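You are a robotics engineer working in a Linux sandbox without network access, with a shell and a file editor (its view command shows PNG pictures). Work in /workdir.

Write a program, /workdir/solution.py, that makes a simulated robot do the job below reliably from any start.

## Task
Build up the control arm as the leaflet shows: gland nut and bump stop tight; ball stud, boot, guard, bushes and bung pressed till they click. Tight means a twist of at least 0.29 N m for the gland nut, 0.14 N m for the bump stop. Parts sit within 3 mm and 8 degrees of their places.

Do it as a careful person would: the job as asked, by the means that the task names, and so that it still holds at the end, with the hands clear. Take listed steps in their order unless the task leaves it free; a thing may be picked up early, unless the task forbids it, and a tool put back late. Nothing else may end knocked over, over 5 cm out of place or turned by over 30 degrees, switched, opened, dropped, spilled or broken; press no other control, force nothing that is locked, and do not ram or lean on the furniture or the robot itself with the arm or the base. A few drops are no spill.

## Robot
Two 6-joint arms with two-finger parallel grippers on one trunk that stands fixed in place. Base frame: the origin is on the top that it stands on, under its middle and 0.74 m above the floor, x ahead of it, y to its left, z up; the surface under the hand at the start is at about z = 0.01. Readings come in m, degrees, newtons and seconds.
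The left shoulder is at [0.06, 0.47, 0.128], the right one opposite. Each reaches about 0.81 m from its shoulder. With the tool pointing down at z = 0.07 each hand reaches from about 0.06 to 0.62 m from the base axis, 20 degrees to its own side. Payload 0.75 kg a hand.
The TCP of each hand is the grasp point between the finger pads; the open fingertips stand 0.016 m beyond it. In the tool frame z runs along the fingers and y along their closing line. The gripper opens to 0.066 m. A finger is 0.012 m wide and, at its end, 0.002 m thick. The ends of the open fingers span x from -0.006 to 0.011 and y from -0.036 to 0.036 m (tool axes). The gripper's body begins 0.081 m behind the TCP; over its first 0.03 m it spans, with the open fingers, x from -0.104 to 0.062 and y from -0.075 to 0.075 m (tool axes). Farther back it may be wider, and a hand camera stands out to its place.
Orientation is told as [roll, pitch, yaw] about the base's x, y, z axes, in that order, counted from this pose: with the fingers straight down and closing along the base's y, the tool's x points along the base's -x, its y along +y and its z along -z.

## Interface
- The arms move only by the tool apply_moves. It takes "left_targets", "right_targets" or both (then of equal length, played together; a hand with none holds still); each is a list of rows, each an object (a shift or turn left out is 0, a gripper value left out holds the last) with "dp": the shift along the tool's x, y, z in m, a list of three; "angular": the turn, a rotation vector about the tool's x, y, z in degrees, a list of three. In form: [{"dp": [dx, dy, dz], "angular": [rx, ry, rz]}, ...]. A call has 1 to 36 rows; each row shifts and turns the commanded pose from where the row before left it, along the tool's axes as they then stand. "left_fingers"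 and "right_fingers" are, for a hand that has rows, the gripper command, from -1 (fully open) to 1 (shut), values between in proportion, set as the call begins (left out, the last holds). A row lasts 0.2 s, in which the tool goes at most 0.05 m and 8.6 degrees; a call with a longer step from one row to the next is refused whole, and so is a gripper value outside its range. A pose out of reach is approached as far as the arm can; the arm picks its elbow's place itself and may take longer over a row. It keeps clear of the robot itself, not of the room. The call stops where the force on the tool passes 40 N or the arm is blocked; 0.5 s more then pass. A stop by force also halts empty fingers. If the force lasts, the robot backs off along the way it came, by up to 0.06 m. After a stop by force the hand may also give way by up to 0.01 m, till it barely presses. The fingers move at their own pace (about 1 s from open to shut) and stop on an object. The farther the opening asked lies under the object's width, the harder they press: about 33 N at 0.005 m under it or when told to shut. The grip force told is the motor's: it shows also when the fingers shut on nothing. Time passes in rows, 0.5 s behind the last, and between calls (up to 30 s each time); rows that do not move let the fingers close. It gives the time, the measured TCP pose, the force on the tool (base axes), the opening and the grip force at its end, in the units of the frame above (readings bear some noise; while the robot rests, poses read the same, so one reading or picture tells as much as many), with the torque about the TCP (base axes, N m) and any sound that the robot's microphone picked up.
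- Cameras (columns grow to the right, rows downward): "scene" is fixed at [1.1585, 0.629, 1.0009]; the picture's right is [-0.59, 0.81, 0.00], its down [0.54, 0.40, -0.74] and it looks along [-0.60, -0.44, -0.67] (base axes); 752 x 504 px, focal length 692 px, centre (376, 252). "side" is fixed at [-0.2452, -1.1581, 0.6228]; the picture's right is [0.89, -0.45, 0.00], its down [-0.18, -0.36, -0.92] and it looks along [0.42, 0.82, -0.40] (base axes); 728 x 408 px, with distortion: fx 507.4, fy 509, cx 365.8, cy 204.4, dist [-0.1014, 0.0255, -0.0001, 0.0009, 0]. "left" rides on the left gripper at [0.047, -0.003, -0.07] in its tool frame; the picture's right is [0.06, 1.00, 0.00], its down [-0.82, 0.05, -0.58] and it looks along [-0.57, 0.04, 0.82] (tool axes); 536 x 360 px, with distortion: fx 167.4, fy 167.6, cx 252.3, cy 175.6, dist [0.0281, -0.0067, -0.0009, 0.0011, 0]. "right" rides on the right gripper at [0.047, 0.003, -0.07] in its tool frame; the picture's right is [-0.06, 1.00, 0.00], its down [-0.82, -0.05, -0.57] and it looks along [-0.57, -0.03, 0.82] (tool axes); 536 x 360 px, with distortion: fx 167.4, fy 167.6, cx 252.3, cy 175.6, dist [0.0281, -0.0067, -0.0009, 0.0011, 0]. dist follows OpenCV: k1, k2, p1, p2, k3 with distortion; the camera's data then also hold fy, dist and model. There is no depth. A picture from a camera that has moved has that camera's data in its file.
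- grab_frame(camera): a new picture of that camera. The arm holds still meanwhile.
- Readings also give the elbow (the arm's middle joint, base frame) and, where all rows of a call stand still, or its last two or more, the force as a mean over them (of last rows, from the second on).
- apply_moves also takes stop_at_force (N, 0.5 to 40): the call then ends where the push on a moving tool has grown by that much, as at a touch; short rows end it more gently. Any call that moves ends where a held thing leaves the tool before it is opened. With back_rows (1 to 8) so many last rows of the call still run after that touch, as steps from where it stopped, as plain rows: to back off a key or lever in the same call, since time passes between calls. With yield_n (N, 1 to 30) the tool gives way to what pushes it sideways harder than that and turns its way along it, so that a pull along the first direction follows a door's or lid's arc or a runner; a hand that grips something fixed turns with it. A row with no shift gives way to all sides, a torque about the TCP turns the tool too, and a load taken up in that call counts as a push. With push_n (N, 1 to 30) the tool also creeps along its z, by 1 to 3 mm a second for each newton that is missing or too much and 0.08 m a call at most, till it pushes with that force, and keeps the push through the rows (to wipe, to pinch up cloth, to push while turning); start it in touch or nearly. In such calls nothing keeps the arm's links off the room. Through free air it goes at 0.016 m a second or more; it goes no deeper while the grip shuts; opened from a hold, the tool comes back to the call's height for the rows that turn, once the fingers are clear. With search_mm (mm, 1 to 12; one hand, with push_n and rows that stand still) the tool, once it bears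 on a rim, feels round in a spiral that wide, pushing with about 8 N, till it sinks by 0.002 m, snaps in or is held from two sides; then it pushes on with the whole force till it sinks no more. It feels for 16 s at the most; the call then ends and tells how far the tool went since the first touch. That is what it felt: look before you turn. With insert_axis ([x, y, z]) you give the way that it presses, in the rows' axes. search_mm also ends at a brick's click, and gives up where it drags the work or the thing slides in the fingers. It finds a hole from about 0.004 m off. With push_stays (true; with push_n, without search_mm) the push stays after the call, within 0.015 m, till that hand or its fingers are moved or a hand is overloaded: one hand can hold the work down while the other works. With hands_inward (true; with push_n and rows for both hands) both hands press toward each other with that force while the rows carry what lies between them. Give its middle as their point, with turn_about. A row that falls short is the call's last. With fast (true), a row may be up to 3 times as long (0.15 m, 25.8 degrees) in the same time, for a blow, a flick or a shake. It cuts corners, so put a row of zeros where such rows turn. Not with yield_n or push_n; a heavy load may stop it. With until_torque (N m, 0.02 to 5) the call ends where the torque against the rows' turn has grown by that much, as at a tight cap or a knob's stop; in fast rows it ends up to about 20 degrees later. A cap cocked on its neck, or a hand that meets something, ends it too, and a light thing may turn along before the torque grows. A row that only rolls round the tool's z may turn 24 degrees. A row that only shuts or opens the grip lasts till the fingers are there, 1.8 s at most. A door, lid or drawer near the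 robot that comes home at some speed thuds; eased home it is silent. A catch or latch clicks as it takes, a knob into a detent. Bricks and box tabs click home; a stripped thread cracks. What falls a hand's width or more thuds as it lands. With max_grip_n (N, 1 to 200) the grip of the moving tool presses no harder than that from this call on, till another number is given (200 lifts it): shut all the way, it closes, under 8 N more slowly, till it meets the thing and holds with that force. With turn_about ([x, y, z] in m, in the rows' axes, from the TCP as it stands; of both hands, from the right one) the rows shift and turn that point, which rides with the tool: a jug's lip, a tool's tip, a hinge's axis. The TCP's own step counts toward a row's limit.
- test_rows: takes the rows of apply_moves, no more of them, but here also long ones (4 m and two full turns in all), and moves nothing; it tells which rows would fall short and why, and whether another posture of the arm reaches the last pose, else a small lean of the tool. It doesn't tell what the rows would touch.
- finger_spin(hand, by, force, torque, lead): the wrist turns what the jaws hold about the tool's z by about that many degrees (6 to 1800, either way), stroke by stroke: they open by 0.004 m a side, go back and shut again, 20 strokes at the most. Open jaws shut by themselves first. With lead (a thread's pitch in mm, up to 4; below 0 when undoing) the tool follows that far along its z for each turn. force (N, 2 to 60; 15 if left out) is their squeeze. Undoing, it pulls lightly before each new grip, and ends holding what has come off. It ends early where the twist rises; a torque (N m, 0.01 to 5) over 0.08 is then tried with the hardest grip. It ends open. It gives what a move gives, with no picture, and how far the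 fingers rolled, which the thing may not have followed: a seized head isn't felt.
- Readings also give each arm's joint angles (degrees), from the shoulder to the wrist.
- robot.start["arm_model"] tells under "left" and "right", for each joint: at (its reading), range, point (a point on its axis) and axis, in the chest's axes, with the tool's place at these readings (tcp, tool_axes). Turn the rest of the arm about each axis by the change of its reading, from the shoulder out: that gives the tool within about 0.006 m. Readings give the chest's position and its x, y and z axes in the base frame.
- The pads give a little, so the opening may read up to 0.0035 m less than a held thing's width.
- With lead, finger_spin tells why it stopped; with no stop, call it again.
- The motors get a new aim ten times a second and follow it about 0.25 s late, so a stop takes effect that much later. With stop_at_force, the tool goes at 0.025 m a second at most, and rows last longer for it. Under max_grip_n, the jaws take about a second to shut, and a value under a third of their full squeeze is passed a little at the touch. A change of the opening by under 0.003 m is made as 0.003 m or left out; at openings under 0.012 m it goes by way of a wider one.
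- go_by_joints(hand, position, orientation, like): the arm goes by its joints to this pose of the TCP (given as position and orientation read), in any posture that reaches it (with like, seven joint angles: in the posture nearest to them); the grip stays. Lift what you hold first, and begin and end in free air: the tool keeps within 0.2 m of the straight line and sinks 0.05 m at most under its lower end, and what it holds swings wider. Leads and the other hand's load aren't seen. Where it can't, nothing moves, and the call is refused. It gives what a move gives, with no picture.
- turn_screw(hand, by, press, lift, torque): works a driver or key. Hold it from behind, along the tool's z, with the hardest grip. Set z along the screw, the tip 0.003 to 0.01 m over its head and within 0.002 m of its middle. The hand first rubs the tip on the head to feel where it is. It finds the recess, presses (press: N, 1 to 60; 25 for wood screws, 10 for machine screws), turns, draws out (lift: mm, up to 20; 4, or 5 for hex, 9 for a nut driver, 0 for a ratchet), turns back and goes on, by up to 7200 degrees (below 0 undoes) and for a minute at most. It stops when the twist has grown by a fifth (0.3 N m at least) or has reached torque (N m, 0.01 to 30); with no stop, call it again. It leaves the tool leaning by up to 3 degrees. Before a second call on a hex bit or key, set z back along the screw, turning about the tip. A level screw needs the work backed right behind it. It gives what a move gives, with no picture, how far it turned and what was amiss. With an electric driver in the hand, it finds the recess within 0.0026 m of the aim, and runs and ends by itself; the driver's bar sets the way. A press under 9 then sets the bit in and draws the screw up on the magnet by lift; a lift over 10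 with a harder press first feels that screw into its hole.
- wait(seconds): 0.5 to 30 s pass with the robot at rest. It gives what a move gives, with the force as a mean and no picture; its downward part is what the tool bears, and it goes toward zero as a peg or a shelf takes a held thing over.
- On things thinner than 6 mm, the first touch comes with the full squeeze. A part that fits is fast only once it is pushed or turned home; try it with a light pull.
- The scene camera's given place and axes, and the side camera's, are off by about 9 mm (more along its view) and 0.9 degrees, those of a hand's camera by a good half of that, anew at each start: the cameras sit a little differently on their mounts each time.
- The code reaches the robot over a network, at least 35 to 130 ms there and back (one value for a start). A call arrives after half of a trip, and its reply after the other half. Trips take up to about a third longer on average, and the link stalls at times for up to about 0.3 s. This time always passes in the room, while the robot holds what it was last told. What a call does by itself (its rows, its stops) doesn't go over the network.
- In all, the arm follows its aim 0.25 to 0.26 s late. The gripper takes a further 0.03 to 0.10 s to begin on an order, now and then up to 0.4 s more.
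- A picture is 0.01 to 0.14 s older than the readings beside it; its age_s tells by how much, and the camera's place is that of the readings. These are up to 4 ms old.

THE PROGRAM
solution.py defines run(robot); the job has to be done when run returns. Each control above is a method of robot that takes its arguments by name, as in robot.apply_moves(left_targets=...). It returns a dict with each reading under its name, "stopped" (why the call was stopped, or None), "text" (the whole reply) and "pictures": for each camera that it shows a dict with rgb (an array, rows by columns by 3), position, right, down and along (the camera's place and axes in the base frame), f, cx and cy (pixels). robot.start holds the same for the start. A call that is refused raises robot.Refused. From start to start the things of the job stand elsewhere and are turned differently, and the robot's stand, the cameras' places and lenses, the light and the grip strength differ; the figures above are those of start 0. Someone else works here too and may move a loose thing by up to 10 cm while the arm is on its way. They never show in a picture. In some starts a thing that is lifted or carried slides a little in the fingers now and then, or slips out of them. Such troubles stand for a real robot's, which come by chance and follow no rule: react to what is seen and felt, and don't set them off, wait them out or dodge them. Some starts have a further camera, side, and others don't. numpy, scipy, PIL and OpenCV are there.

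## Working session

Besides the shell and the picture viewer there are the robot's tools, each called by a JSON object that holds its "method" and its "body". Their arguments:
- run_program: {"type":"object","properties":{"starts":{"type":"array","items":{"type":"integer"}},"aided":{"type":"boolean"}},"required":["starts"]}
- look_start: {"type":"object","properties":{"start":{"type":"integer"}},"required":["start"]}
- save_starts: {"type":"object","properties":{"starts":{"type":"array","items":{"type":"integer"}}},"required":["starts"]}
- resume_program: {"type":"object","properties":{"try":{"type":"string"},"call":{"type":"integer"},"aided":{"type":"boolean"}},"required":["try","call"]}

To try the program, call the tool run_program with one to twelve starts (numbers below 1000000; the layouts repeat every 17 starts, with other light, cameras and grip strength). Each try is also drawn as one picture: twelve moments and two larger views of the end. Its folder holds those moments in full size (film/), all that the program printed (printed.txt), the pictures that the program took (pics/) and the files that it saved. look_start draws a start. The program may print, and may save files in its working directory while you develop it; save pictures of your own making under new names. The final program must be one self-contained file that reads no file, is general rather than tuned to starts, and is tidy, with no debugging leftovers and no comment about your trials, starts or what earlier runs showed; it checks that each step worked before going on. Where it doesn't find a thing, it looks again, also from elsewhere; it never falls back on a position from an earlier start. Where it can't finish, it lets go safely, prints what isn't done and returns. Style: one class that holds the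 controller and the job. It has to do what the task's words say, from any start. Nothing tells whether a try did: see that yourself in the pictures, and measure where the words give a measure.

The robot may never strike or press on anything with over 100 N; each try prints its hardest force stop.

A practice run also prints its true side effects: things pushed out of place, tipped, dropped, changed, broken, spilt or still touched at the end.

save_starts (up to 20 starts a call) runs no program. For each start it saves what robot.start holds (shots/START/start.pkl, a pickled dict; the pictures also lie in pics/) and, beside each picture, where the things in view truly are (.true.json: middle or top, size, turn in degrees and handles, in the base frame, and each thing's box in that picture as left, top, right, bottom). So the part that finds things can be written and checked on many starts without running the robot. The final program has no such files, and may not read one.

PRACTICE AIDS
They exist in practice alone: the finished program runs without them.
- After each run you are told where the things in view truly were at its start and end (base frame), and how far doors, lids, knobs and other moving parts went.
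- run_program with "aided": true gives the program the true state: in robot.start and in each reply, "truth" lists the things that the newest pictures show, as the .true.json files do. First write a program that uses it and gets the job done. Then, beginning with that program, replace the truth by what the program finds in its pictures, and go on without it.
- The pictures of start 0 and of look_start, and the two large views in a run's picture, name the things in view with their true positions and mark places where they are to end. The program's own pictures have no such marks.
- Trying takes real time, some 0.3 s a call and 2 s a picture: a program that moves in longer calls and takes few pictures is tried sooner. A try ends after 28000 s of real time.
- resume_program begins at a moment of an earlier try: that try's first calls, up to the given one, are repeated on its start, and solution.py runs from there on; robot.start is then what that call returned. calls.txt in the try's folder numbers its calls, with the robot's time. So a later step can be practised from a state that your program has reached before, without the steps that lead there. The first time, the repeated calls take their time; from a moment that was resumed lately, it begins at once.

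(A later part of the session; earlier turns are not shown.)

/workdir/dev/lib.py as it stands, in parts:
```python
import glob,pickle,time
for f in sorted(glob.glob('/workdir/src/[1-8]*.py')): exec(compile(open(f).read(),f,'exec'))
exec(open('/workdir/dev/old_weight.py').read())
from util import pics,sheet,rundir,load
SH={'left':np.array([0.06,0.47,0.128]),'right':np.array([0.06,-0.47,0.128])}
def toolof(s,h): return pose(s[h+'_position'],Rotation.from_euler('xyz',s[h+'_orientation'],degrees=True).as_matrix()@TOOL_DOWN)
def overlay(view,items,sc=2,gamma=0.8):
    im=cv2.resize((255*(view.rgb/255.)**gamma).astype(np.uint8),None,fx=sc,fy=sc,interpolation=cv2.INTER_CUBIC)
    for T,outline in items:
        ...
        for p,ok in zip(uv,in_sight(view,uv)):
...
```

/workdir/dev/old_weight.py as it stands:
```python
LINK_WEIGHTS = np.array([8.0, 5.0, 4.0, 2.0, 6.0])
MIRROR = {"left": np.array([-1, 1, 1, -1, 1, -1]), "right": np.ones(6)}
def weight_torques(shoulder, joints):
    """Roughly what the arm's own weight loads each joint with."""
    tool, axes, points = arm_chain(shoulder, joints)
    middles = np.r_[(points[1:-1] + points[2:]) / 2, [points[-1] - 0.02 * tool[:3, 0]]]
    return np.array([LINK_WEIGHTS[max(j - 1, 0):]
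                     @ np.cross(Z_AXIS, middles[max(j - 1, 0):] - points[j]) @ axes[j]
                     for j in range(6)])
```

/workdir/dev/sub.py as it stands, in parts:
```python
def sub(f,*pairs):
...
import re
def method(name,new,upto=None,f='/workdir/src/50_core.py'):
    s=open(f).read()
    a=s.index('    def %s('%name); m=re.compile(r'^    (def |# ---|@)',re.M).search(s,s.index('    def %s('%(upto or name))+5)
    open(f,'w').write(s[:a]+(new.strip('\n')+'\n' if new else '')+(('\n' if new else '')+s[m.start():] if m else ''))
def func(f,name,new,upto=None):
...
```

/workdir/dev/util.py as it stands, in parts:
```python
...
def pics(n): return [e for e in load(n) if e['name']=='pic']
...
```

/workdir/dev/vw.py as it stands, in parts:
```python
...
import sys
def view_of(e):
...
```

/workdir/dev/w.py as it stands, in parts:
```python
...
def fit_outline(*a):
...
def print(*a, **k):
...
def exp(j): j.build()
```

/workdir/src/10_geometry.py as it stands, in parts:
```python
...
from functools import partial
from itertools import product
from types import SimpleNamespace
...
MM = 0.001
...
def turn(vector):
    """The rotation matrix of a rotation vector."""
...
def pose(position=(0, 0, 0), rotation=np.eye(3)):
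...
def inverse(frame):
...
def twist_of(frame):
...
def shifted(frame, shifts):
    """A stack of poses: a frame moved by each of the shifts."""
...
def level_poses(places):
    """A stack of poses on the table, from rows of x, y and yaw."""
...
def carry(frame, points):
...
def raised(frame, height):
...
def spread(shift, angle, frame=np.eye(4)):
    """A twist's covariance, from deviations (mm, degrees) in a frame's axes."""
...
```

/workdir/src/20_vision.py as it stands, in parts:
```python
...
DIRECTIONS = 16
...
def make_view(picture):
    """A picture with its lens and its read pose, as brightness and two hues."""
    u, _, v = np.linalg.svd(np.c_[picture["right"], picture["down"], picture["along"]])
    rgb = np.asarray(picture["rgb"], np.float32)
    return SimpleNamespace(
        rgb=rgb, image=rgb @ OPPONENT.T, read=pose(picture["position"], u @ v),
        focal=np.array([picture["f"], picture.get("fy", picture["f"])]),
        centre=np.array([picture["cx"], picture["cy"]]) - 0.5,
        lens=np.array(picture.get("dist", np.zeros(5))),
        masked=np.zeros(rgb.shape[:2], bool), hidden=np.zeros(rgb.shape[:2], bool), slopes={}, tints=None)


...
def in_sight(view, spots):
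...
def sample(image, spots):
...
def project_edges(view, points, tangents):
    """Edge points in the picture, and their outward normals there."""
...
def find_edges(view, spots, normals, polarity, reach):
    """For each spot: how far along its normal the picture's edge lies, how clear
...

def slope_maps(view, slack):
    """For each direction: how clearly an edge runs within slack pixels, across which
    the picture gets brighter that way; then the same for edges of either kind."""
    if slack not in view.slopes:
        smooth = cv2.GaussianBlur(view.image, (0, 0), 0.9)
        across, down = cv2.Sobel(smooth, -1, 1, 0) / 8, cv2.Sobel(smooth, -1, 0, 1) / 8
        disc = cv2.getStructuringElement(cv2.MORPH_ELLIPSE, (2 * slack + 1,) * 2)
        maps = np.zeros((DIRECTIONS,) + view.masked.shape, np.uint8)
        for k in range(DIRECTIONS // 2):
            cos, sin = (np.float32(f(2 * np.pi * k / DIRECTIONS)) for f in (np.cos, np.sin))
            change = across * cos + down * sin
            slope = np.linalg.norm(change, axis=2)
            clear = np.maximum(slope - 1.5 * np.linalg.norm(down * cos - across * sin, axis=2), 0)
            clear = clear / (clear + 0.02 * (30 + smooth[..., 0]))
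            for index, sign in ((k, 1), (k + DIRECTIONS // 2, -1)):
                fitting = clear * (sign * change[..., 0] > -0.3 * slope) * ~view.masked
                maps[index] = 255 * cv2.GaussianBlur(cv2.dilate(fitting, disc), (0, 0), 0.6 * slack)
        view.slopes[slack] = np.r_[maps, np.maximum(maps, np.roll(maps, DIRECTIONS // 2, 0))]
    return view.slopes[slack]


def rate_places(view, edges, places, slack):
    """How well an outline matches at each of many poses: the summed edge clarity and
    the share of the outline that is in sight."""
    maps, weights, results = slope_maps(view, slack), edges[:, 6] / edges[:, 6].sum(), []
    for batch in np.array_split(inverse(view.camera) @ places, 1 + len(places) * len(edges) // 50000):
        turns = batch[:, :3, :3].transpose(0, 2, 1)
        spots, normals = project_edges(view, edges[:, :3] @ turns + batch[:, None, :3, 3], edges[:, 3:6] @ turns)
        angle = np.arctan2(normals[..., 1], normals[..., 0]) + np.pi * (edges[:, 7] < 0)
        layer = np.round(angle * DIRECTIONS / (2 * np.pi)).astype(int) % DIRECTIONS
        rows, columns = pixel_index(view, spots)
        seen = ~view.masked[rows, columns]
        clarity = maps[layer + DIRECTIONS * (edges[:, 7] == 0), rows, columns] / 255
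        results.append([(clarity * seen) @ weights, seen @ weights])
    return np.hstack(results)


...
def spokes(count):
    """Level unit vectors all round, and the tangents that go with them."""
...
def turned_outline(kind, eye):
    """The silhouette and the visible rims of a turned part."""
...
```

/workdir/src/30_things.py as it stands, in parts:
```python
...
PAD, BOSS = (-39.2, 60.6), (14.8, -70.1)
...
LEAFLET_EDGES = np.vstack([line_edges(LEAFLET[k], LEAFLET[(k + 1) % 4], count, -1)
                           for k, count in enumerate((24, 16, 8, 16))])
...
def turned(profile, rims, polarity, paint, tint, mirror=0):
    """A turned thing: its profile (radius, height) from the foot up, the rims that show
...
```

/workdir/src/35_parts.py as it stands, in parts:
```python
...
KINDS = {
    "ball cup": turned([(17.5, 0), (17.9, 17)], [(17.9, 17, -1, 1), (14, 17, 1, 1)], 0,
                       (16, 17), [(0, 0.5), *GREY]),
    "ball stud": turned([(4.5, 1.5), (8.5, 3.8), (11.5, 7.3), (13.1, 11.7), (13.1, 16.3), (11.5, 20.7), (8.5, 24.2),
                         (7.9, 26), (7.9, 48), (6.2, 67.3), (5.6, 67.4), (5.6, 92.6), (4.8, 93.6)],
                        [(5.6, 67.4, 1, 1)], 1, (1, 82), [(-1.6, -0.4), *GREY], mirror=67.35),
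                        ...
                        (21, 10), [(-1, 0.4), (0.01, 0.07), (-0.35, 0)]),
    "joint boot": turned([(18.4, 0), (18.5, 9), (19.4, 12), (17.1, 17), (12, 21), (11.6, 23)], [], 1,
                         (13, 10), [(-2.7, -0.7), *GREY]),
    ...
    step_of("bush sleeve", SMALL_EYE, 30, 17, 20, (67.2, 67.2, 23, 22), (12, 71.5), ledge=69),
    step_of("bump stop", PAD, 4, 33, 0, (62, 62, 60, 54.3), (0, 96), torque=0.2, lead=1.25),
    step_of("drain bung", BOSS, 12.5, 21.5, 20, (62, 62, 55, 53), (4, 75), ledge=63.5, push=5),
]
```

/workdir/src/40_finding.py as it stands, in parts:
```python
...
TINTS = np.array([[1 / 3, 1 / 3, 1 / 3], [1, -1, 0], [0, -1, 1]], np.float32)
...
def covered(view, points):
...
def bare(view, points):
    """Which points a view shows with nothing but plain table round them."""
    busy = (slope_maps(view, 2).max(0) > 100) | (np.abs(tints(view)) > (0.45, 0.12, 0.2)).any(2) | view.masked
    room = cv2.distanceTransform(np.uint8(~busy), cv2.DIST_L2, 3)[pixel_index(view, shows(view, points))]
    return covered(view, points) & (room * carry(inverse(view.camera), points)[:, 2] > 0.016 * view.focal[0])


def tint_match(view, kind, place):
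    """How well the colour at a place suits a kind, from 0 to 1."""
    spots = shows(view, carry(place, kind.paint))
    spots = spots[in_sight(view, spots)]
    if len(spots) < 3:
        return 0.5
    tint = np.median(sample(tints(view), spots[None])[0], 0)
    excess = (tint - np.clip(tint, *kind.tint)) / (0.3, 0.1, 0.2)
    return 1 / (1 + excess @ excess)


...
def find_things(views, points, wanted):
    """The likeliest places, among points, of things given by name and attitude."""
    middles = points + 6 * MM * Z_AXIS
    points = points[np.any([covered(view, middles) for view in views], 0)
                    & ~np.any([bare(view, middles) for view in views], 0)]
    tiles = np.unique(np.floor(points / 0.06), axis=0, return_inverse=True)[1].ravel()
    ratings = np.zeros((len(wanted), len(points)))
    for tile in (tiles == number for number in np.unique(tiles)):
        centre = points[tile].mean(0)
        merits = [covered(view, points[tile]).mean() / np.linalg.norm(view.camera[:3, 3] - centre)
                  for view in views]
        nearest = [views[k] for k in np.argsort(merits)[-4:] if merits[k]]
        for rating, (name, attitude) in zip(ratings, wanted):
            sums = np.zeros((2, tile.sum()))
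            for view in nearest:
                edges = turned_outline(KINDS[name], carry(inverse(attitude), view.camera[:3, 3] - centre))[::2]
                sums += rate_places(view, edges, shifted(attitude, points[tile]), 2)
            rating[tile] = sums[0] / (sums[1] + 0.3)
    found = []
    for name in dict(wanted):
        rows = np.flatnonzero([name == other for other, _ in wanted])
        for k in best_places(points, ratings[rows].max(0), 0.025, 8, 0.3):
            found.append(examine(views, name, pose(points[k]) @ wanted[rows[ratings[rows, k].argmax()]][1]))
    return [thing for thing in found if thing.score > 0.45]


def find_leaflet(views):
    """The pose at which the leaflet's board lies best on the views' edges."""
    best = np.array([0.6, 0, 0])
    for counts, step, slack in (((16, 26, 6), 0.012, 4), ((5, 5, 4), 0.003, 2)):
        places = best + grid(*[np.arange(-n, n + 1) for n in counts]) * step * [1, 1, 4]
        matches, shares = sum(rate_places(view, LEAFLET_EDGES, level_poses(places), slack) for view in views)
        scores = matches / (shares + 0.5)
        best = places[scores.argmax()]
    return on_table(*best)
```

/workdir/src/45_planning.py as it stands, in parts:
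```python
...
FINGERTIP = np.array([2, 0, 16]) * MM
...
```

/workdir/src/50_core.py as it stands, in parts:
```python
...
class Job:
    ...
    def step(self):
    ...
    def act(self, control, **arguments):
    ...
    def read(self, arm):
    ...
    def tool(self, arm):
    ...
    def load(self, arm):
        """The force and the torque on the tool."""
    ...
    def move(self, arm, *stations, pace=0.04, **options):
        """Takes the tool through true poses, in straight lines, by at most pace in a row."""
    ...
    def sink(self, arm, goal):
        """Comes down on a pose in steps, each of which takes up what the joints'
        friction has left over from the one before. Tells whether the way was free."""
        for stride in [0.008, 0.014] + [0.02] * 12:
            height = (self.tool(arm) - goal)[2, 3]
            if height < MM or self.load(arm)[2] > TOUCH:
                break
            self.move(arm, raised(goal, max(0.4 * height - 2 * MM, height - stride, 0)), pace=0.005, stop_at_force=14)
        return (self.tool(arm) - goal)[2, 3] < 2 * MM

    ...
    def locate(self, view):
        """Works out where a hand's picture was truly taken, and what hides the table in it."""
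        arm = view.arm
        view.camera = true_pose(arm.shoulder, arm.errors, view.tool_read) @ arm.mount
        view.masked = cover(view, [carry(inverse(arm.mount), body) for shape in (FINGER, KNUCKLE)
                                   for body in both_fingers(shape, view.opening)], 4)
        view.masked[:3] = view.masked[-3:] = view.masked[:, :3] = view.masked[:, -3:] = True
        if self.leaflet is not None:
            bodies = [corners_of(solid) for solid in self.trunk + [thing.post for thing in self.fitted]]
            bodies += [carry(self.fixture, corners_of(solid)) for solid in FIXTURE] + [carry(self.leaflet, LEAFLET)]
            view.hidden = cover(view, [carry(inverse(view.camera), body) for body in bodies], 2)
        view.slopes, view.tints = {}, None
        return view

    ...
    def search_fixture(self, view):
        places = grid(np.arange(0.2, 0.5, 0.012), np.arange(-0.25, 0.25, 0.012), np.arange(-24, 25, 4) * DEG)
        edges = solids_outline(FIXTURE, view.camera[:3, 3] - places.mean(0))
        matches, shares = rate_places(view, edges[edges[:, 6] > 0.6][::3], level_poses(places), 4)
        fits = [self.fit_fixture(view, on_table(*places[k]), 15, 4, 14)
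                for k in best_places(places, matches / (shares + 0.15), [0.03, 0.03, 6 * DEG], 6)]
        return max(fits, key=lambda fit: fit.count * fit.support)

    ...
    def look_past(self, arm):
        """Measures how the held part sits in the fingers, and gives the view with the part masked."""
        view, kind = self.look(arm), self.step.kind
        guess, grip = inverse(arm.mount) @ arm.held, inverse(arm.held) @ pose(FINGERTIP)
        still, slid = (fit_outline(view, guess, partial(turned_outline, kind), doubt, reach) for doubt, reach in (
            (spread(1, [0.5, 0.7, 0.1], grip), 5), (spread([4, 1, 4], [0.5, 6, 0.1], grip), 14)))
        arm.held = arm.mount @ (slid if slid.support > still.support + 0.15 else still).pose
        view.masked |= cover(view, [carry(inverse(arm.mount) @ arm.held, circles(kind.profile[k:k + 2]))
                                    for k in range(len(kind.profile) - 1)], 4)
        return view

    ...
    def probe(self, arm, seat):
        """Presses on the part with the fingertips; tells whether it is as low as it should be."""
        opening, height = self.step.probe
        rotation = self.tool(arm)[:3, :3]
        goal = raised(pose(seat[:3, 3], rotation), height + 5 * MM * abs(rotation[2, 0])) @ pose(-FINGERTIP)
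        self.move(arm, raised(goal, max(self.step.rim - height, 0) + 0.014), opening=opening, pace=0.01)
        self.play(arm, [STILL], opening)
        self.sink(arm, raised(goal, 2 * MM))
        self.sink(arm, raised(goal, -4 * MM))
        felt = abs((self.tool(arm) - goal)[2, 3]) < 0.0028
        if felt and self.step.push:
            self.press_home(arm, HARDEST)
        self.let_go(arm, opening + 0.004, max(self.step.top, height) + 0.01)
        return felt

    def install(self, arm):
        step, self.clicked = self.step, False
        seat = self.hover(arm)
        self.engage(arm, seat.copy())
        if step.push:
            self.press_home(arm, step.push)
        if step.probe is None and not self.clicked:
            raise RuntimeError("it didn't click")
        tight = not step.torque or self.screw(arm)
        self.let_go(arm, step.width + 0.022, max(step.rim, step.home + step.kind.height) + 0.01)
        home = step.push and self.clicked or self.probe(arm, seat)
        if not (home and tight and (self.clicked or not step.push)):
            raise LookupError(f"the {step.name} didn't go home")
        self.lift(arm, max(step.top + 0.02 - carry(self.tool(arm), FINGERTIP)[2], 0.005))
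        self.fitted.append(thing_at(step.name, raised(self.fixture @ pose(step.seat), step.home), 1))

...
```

```bash
cd /workdir/dev; for s in 1 2 10; do W=230 ./lg 14 $s 1 700 inhand | sed 's/at \[.*\] \[(/ [(/; s/inhand//' | awk '{print substr($0,1,175)}' | python3 -c "
import sys,re
for l in sys.stdin:
    a=re.findall(r\"'([0-9.]+)/\",l); t=re.search(r'\], (\d+)\)',l)
    if float(a[1])>float(a[0])+.05 or (t and int(t.group(1))>2) or float(a[0])<.55: print(l.rstrip())
"; done; cat > /tmp/q.py <<'E'
import sys; sys.path.insert(0,'/workdir/dev')
from lib import *
for s,ns in ((1,(518,519,520)),(10,(435,436,182,183))):
    for e in load((14,s)):
        if e['n'] in ns: t=e['reply']['text']; print(s,e['n'],[l for l in t.split('\n') if not l.startswith(('left_','right_','chest','clock','truth'))][:6],[e['reply'][e['args']['hand']+k] for k in('_joint angles','_ft_torque')])
E
python3 /tmp/q.py | cut -c1-700
```

```text
[264 531s]  ('0.48/17', [-0.7, -0.2, 0.1, -0.0, -0.0, 0.0]) ('0.60/22', [-1.5, 0.0, 3.4, 0.0, 4.4, -0.0]) grip 3.7  [([0.6, 0.296, 0.035], 1)]
[337 638s]  ('0.78/48', [-0.1, -0.3, 0.2, -0.1, -0.2, 0.0]) ('0.90/50', [1.0, -0.1, -0.2, 0.0, -2.6, 0.0]) grip 38.4  [([0.438, -0.156, 0.099], 1)]
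[373 705s]  ('0.62/41', [-0.3, 0.7, -0.4, 0.1, -0.6, -0.0]) ('0.69/38', [0.4, 0.0, -2.0, -0.0, -8.2, -0.0]) grip 37.3  [([0.312, -0.084, 0.102], 1)]
[449 806s]  ('0.67/61', [0.5, -0.1, -0.2, -0.0, -0.0, 0.0]) ('0.79/75', [5.7, -0.1, -5.3, 0.0, 7.0, 0.0]) grip 29.8  [([0.435, -0.155, 0.046], 0), ([0.308, -0.085, 0.117], 1)]
[512 904s]  ('0.86/49', [0.1, 0.1, 0.2, 0.1, 0.1, -0.0]) ('0.95/53', [0.3, 0.0, -0.5, 0.1, -1.3, -0.0]) grip 1.6  [([0.334, 0.054, 0.11], 2)]
[208 435s]  ('0.52/22', [-0.7, -0.6, 0.6, -0.0, -0.0, 0.0]) ('0.58/24', [-1.5, -0.5, 2.0, -0.0, -1.4, 0.0]) grip 2.9  [([0.286, 0.199, 0.164], 1)]
[273 525s]  ('0.76/50', [-1.1, -0.0, 0.2, 0.1, 0.2, -0.0]) ('0.95/53', [0.4, -0.1, 0.3, 0.0, -3.9, 0.0]) grip 38.4  [([0.094, -0.245, 0.057], 1)]
[276 531s]  ('0.88/49', [-0.1, -0.1, 0.1, 0.0, 0.1, 0.0]) ('0.87/50', [-0.1, -0.1, 0.0, 0.0, 0.3, 0.0]) grip 38.4  [([0.385, -0.103, 0.099], 4)]
[325 633s]  ('0.78/49', [-0.9, -0.5, 0.3, -0.1, -0.1, -0.0]) ('0.97/55', [0.3, -0.0, 0.1, 0.1, -3.5, -0.0]) grip 38.5  [([0.465, -0.242, 0.047], 2)]
[328 638s]  ('0.90/51', [-0.0, -0.0, -0.1, -0.0, 0.2, -0.0]) ('0.90/53', [-0.0, -0.0, -0.2, 0.0, 0.5, -0.0]) grip 38.3  [([0.387, -0.104, 0.099], 3)]
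[406 772s]  ('0.86/57', [0.6, 0.0, -0.8, -0.0, -0.0, -0.0]) ('0.96/58', [-0.1, -0.1, 0.9, 0.1, -6.1, 0.0]) grip 36.4  [([0.488, -0.232, 0.046], 2)]
[489 880s]  ('0.70/64', [0.4, -0.3, -0.3, 0.1, -0.1, 0.0]) ('0.77/74', [7.0, 0.4, -5.5, -0.8, 7.4, 0.0]) grip 26.9  [([0.385, -0.105, 0.046], 0), ([0.261, -0.033, 0.109], 0)]
[167 280s]  ('0.78/51', [0.7, 0.0, 1.1, -0.0, -0.1, -0.0]) ('0.75/49', [0.2, 0.1, 2.0, -0.0, -1.7, -0.0]) grip 2.9  [([0.417, 0.041, 0.025], 3)]
[208 419s]  ('0.58/28', [0.0, -0.1, -0.1, 0.0, 0.1, 0.0]) ('0.65/26', [-0.1, -0.0, 0.9, 0.0, 5.5, -0.0]) grip 3.0  [([0.395, 0.197, 0.041], 2)]
[211 427s]  ('0.45/22', [-0.1, 0.5, 0.8, -0.0, -0.0, -0.0]) ('0.67/30', [-1.5, 0.1, 3.1, -0.0, 1.1, -0.0]) grip 6.1  [([0.233, 0.099, 0.164], 1)]
[282 527s]  ('0.80/50', [-0.0, 0.1, -0.0, 0.0, -0.3, -0.0]) ('0.94/54', [-0.8, -0.0, 1.6, 0.0, -4.1, -0.0]) grip 37.2  [([0.339, -0.203, 0.1], 1)]
1 518 ['fingers rolled: 710.0', 'strokes: 5'] [[58.7, 32.0, 0.0, 70.1, -5.7, 79.3, -153.5], [-0.12, -0.02, 0.04]]
1 519 ['fingers rolled: 540.0', 'strokes: 7'] [[58.6, 33.1, 0.0, 71.0, -5.7, 77.5, -150.8], [-0.13, -0.03, 0.0]]
1 520 ['fingers rolled: 180.0', 'strokes: 4', 'stopped: the twist at the wrist rose to the torque asked for'] [[58.6, 33.9, 0.0, 70.5, -5.7, 77.6, 13.2], [0.03, 0.04, -0.01]]
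10 182 ['fingers rolled: 1060.0', 'strokes: 7'] [[66.8, 17.1, 0.0, 97.8, -4.4, 66.2, -150.8], [0.07, 0.04, -0.01]]
10 183 ['fingers rolled: 59.0', 'strokes: 2', 'stopped: the twist at the wrist rose to the torque asked for'] [[66.6, 17.2, 0.0, 97.7, -3.6, 66.8, 21.8], [0.01, 0.01, -0.03]]
10 435 ['fingers rolled: 700.0', 'strokes: 5'] [[69.8, 29.8, 0.0, 73.8, 3.3, 72.5, 158.7], [-0.1, 0.04, 0.0]]
10 436 ['fingers rolled: 441.0', 'strokes: 5', 'stopped: the twist at the wrist rose to the torque asked for'] [[70.4, 33.0, 0.0, 72.1, 3.0, 70.1, -21.6], [-0.07, 0.03, 0.0]]
```

```bash
cd /workdir/dev; cat lib.py | head -40; python3 vw.py 4,6,7 14,1 14,2
```

```text
import glob,pickle,time
for f in sorted(glob.glob('/workdir/src/[1-8]*.py')): exec(compile(open(f).read(),f,'exec'))
exec(open('/workdir/dev/old_weight.py').read())
from util import pics,sheet,rundir,load
SH={'left':np.array([0.06,0.47,0.128]),'right':np.array([0.06,-0.47,0.128])}
def toolof(s,h): return pose(s[h+'_position'],Rotation.from_euler('xyz',s[h+'_orientation'],degrees=True).as_matrix()@TOOL_DOWN)
def overlay(view,items,sc=2,gamma=0.8):
    im=cv2.resize((255*(view.rgb/255.)**gamma).astype(np.uint8),None,fx=sc,fy=sc,interpolation=cv2.INTER_CUBIC)
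    for T,outline in items:
        e=outline(inverse(T)[:3,3]); uv=pixels(view,carry(T,e[:,:3]))
        for p,ok in zip(uv,in_sight(view,uv)):
            if ok: cv2.circle(im,tuple(np.round(((p+.5)*sc-.5)*8).astype(int)),7,(255,0,0),-1,cv2.LINE_AA,3)
    return im
```

View /workdir/tmp/a.png

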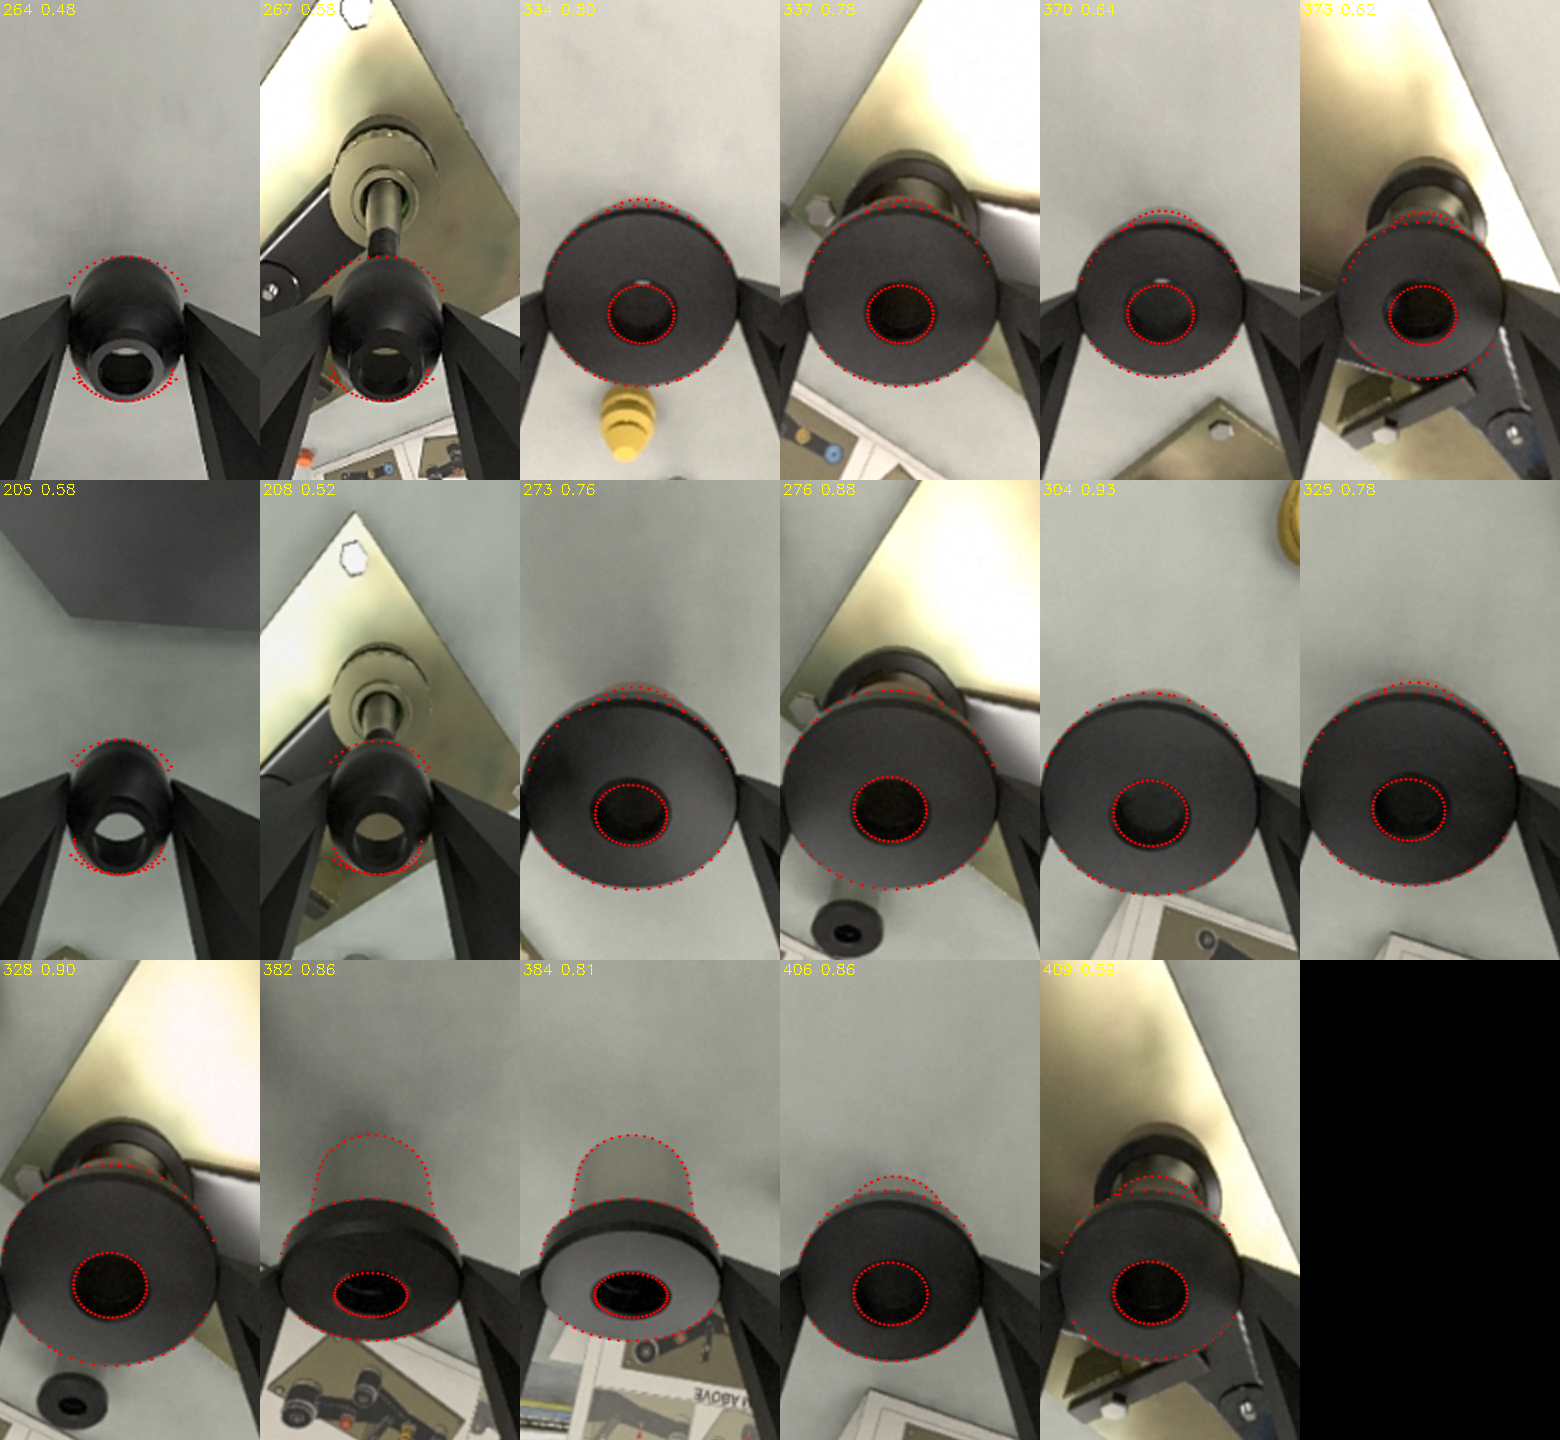

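```bash
cd /workdir/dev; cat util.py | head -30; cat > t_model.py <<'E'
from vw import *
import os
def views(steps,runs):
    out=[]
    for r in runs:
        for e in pics(r):
            if e.get('step') in steps and e.get('held') is not None: out.append(view_of(e))
    return out
def optimise(V,make,p0,steps,rounds=3):
    def score(p):
        S=[]
        for v in V:
            e=v.e; f=fit_outline(v,inverse(e['mount'])@e['held'],make(p,v),spread(.7,[.5,.5,.1],inverse(e['held'])@pose(FINGERTIP)),3)
            ed=make(p,v)(inverse(f.pose)[:3,3]); sp,n=project_edges(v,carry(f.pose,ed[:,:3]),ed[:,3:6]@f.pose[:3,:3].T); ok=in_sight(v,sp)
            o,c,_=find_edges(v,sp[ok],n[ok],ed[ok,7],3); d=twist_of(inverse(inverse(e['mount'])@e['held'])@f.pose)
            S.append([np.average(c*np.exp(-o**2/1.5),weights=ed[ok,6])-0.01*(d[:3]@d[:3])/1e-6,f.support])
        return np.mean(S,0)
    p=np.array(p0,float); best=score(p); print('start',best)
    for st in (1,.5,.25)[:rounds]:
        for rep in range(2):
            for i in range(len(p)):
                for sg in (1,-1):
                    for _ in range(4):
                        q=p.copy(); q[i]+=sg*st*steps[i]; s=score(q)
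                        if s[0]>best[0]+.002: p,best=q,s
                        else: break
    print(p.round(2).tolist(),best); return p
R=[(11,9),(14,1),(14,2),(14,10)]
if __name__=='__main__':
  if 'bush' in sys.argv:
    V=views((6,7),R)
    def make(p,v):
        d=4*(v.e['step']==7); r,zb,zc,rt,rb,zr=p
        return partial(turned_outline,turned([(22.4-d,0),(23-d,36),(r-d,36.1),(r-d,zb),(r-d,zc),(rt-d,44.5)],[(rb,zr,1,.5),(r-d,zb,1,1)],1,(22,41),[(0,1)]*3,mirror=zb-.05))
    optimise(V,make,[27.8,39,43,26.6,9.6,44.5],[.3,.6,.5,.4,.3,.4])
  if 'boot' in sys.argv:
    V=views((4,),R+[(11,11)])
    def make(p,v):
        k=turned([(p[0],0),(p[1],p[8]),(p[2],12),(p[3],17),(p[4],21),(p[5],p[9])],[(p[6],p[9],1,.5)],1,(22,41),[(0,1)]*3)
        s=min(v.e['opening']*1e3/p[7],1); S=np.array([s**-p[10],s,1])
        return lambda eye:turned_outline(k,eye/S)*np.r_[S,S,1,1]
    optimise(V,make,[18.4,18.5,19.4,17.1,12,11.6,8,36,6,23,0],[.6]*7+[1,1.5,.5,.1])
E
(time python3 t_model.py bush) 2>&1 | grep -v '^$' | head -3 & python3 t_model.py boot; wait
```

```text
import pickle,glob,numpy as np,cv2
from PIL import Image
def rundir(n): return sorted(glob.glob(f'/workdir/runs/{n:03d}_*'))[0] if isinstance(n,int) else f'/workdir/runs/{n[0]:03d}_start{n[1]}'
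def load(n): return pickle.load(open(rundir(n)+'/log.pkl','rb'))
def pics(n): return [e for e in load(n) if e['name']=='pic']
def sheet(ims,cols,fn='/workdir/tmp/a.png'):
    h=max(i.shape[0] for i in ims); w=max(i.shape[1] for i in ims)
    rows=(len(ims)+cols-1)//cols
    W=np.zeros((rows*h,cols*w,3),np.uint8)
    for k,i in enumerate(ims):
        if i.ndim==2: i=np.dstack([i]*3)
        W[k//cols*h:k//cols*h+i.shape[0],k%cols*w:k%cols*w+i.shape[1]]=i
    Image.fromarray(W).save(fn)
def Kof(p): return np.array([[p['f'],0,p['cx']],[0,p.get('fy',p['f']),p['cy']],[0,0,1.]]),np.array(p.get('dist',np.zeros(5)),float)
def Rof(p):
    R=np.stack([p['right'],p['down'],p['along']],1); u,_,v=np.linalg.svd(R); return u@v
def ray(p,uv):
    K,D=Kof(p); n=cv2.undistortPoints(np.array(uv,float).reshape(-1,1,2),K,D).reshape(-1,2)
    return np.c_[n,np.ones(len(n))]@Rof(p).T
def back(p,uv,z):
    r=ray(p,uv); return p['position']+r*((z-p['position'][2])/r[:,2])[:,None]
def start(s): return pickle.load(open(f'/workdir/shots/{s}/start.pkl','rb'))
np.set_printoptions(precision=4,suppress=True,linewidth=170)
start [0.3905 0.5427]
[17.8, 19.1, 18.5, 15.9, 13.2, 12.2, 6.2, 35.0, 6.0, 23.5, -0.4] [0.4915 0.6707]
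start [0.6257 0.8341]
[27.8, 36.0, 44.0, 26.6, 9.6, 44.1] [0.7632 0.8713]
real	0m22.851s
```

```bash
cd /workdir/dev; cat > ed.py <<'E'
from sub import *
sub('src/20_vision.py','rgb = np.asarray(picture["rgb"], np.float32)','rgb = np.asarray(picture["rgb"], np.uint8)',', slopes={}, tints=None)',')')
func('20_vision.py','slope_maps','''
def slope_maps(view, slack):
    """For each direction: how clearly an edge runs within slack pixels, across which
    the picture gets brighter that way; then the same for edges of either kind."""
    smooth = cv2.GaussianBlur(view.image, (0, 0), 0.9)
    across, down = cv2.Sobel(smooth, -1, 1, 0) / 8, cv2.Sobel(smooth, -1, 0, 1) / 8
    aa, ad, dd = (np.einsum("ijk,ijk->ij", *pair) for pair in ((across, across), (across, down), (down, down)))
    disc = cv2.getStructuringElement(cv2.MORPH_ELLIPSE, (2 * slack + 1,) * 2)
    maps = np.zeros((DIRECTIONS,) + view.masked.shape, np.uint8)
    for k, (cos, sin, _) in enumerate(np.float32(spokes(DIRECTIONS)[0][:DIRECTIONS // 2])):
        square = aa * cos ** 2 + ad * (2 * cos * sin) + dd * sin ** 2
        slope = np.sqrt(np.abs(square))
        clear = np.maximum(slope - 1.5 * np.sqrt(np.abs(aa + dd - square)), 0)
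        clear *= ~view.masked / (clear + 0.02 * (30 + smooth[..., 0]))
        rising = across[..., 0] * cos + down[..., 0] * sin
        for index, sign in ((k, 1), (k + DIRECTIONS // 2, -1)):
            fitting = clear * (sign * rising > -0.3 * slope)
            maps[index] = 255 * cv2.GaussianBlur(cv2.dilate(fitting, disc), (0, 0), 0.6 * slack)
    return np.r_[maps, np.maximum(maps, np.roll(maps, DIRECTIONS // 2, 0))]
''')
sub('src/20_vision.py','def rate_places(view, edges, places, slack):','def rate_places(view, maps, edges, places):','maps, weights, results = slope_maps(view, slack), edges','weights, results = edges')
func('40_finding.py','tints','''
def tints(view, colours):
    """Brightness, redness and blueness, as log ratios to the table's colour."""
    table = np.median(view.rgb[::5, ::5][~(view.masked | view.hidden)[::5, ::5]], 0)
    return np.log((colours + np.float32(12)) / np.float32(table + 12)) @ TINTS.T
''')
sub('src/40_finding.py','''    busy = (slope_maps(view, 2).max(0) > 100) | (np.abs(tints(view)) > (0.45, 0.12, 0.2)).any(2) | view.masked
''','''    busy = (slope_maps(view, 2).max(0) > 100) | (np.abs(tints(view, view.rgb)) > (0.45, 0.12, 0.2)).any(2) | view.masked
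''','np.median(sample(tints(view), spots[None])[0], 0)','np.median(tints(view, sample(view.rgb, spots[None])[0]), 0)',
'rate_places(view, LEAFLET_EDGES, level_poses(places), slack) for view in views)','rate_places(view, slope_maps(view, slack), LEAFLET_EDGES, level_poses(places))\n                              for view in views)')
s=open('/workdir/src/40_finding.py').read()
a=s.index('    tiles = np.unique'); b=s.index('    found = []')
s=s[:a]+'''    numbers = np.unique(np.floor(points / 0.06), axis=0, return_inverse=True)[1].ravel()
    tiles = [numbers == number for number in np.unique(numbers)]
    merits = np.array([[covered(view, points[tile]).mean() / np.linalg.norm(view.camera[:3, 3] - points[tile].mean(0))
                        for tile in tiles] for view in views])
    sums = np.zeros((len(wanted), 2, len(points)))
    for view, chosen in zip(views, (merits > 0) & (merits >= np.sort(merits, 0)[-4:][0])):
        maps = slope_maps(view, 2)
        for tile in compress(tiles, chosen):
            eye = view.camera[:3, 3] - points[tile].mean(0)
            for total, (name, attitude) in zip(sums, wanted):
                edges = turned_outline(KINDS[name], carry(inverse(attitude), eye))[::2]
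                total[:, tile] += rate_places(view, maps, edges, shifted(attitude, points[tile]))
    ratings = sums[:, 0] / (sums[:, 1] + 0.3)
'''+s[b:]
open('/workdir/src/40_finding.py','w').write(s)
sub('src/10_geometry.py','import product','import compress, product')
sub('src/50_core.py','        view.slopes, view.tints = {}, None\n','',
'rate_places(view, edges[edges[:, 6] > 0.6][::3], level_poses(places), 4)','rate_places(view, slope_maps(view, 4), edges[edges[:, 6] > 0.6][::3], level_poses(places))',
'slid if slid.support > still.support + 0.15 else still','slid if slid.support > max(1.4 * still.support, still.support + 0.25) else still',
'''            self.move(arm, raised(goal, max(0.4 * height - 2 * MM, height - stride, 0)), pace=0.005, stop_at_force=14)
''','''            self.move(arm, raised(goal, max(0.4 * height - 2 * MM, height - stride, 0)), pace=0.005, stop_at_force=19)
            if self.readings["stopped"]:
                break
''',
'felt = abs((self.tool(arm) - goal)[2, 3]) < 0.0028','felt = -0.0028 < (self.tool(arm) - goal)[2, 3] < 0.0028 + bool(self.step.push) * (self.step.rest - self.step.home)',
'self.screw(arm)','self.screw(arm, seat)')
method('screw','''
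    def screw(self, arm, seat):
        """Turns the part down its thread; tells whether it came tight."""
        step, foot, arm.held = self.step, self.step.rest, None
        for _ in range(10):
            reply = self.act("finger_spin", hand=arm.hand, by=300, force=20, torque=step.torque, lead=step.lead)
            if reply["stopped"]:
                return "torque asked" in reply["stopped"]
            foot = max(foot - step.lead * MM * reply["fingers rolled"] / 360, step.home)
            rotation = self.tool(arm)[:3, :3]
            centred = pose(seat[:3, 3], turn(np.cross(seat[:3, 2], rotation[:, 2])) @ rotation)
            self.move(arm, raised(centred, foot + step.grip + FINGERTIP[2]), pace=0.003)
        return False
''')
sub('src/35_parts.py','"bump stop", PAD, 4,','"bump stop", PAD, 6,','(62, 62, 60, 54.3)','(62, 62, 60.3, 54.3)','(62, 62, 55, 53), (4, 75)','(62, 62, 58, 53), (4, 75.5)',
'[(18.4, 0), (18.5, 9), (19.4, 12), (17.1, 17), (12, 21), (11.6, 23)]','[(18.4, 0), (19, 6), (19, 12), (16.7, 17), (12.6, 21), (11.8, 23.2)]')
E
python3 ed.py; python3 build.py w.py 014_start10 414
```

```text
(no output)
```

{"method": "resume_program", "body": {"try": "014_start10", "call": 414, "aided": true}}

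```text
start 10: the program ran to its end; ended at 958 s after 85 calls; force stops 0; side effects: none; picture: runs/015_start10/film.png
truly, at the start (base frame, m): ball cup middle [0.542, 0.347, 0.009], turned -115.0 degrees; bearing ring middle [0.202, 0.286, 0.005], turned -27.0 degrees; bush sleeve middle [0.17, -0.265, 0.024], turned -87.0 degrees; bush sleeve middle [0.395, -0.374, 0.024], turned 140.0 degrees; ball stud middle [0.116, 0.257, 0.047], turned 169.0 degrees; gland nut middle [0.425, 0.029, 0.009], turned 66.0 degrees; joint boot middle [0.397, 0.196, 0.012], turned -87.0 degrees; stud guard middle [0.433, 0.275, 0.033], turned 174.0 degrees; small arm bush middle [0.202, -0.373, 0.022], turned -90.0 degrees; large arm bush middle [0.126, -0.107, 0.022], turned -159.0 degrees; bump stop middle [0.39, -0.303, 0.02], turned -108.0 degrees; drain bung middle [0.443, -0.16, 0.01], turned -138.0 degrees; leaflet middle [0.594, -0.062, 0.133], turned -95.0 degrees
truly, at the end (base frame, m): ball cup middle [0.235, 0.099, 0.046], turned -157.0 degrees; bearing ring middle [0.235, 0.1, 0.059], turned -25.0 degrees; bush sleeve middle [0.21, -0.135, 0.046], turned -72.0 degrees; bush sleeve middle [0.335, -0.205, 0.046], turned 124.0 degrees; gland nut middle [0.235, 0.1, 0.065], turned 12.0 degrees; joint boot middle [0.235, 0.1, 0.081], turned -176.0 degrees; stud guard middle [0.235, 0.099, 0.104], turned 143.0 degrees; small arm bush middle [0.21, -0.135, 0.045], turned -60.0 degrees; large arm bush middle [0.335, -0.205, 0.045], turned 125.0 degrees; bump stop middle [0.233, 0.005, 0.075], turned -132.0 degrees; drain bung middle [0.287, -0.125, 0.063], turned -102.0 degrees; parts bin middle [0.615, -0.58, 0.063], turned -88.0 degrees
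drain bung: the fingers didn't get round it; trying again
The control arm is built up.
```

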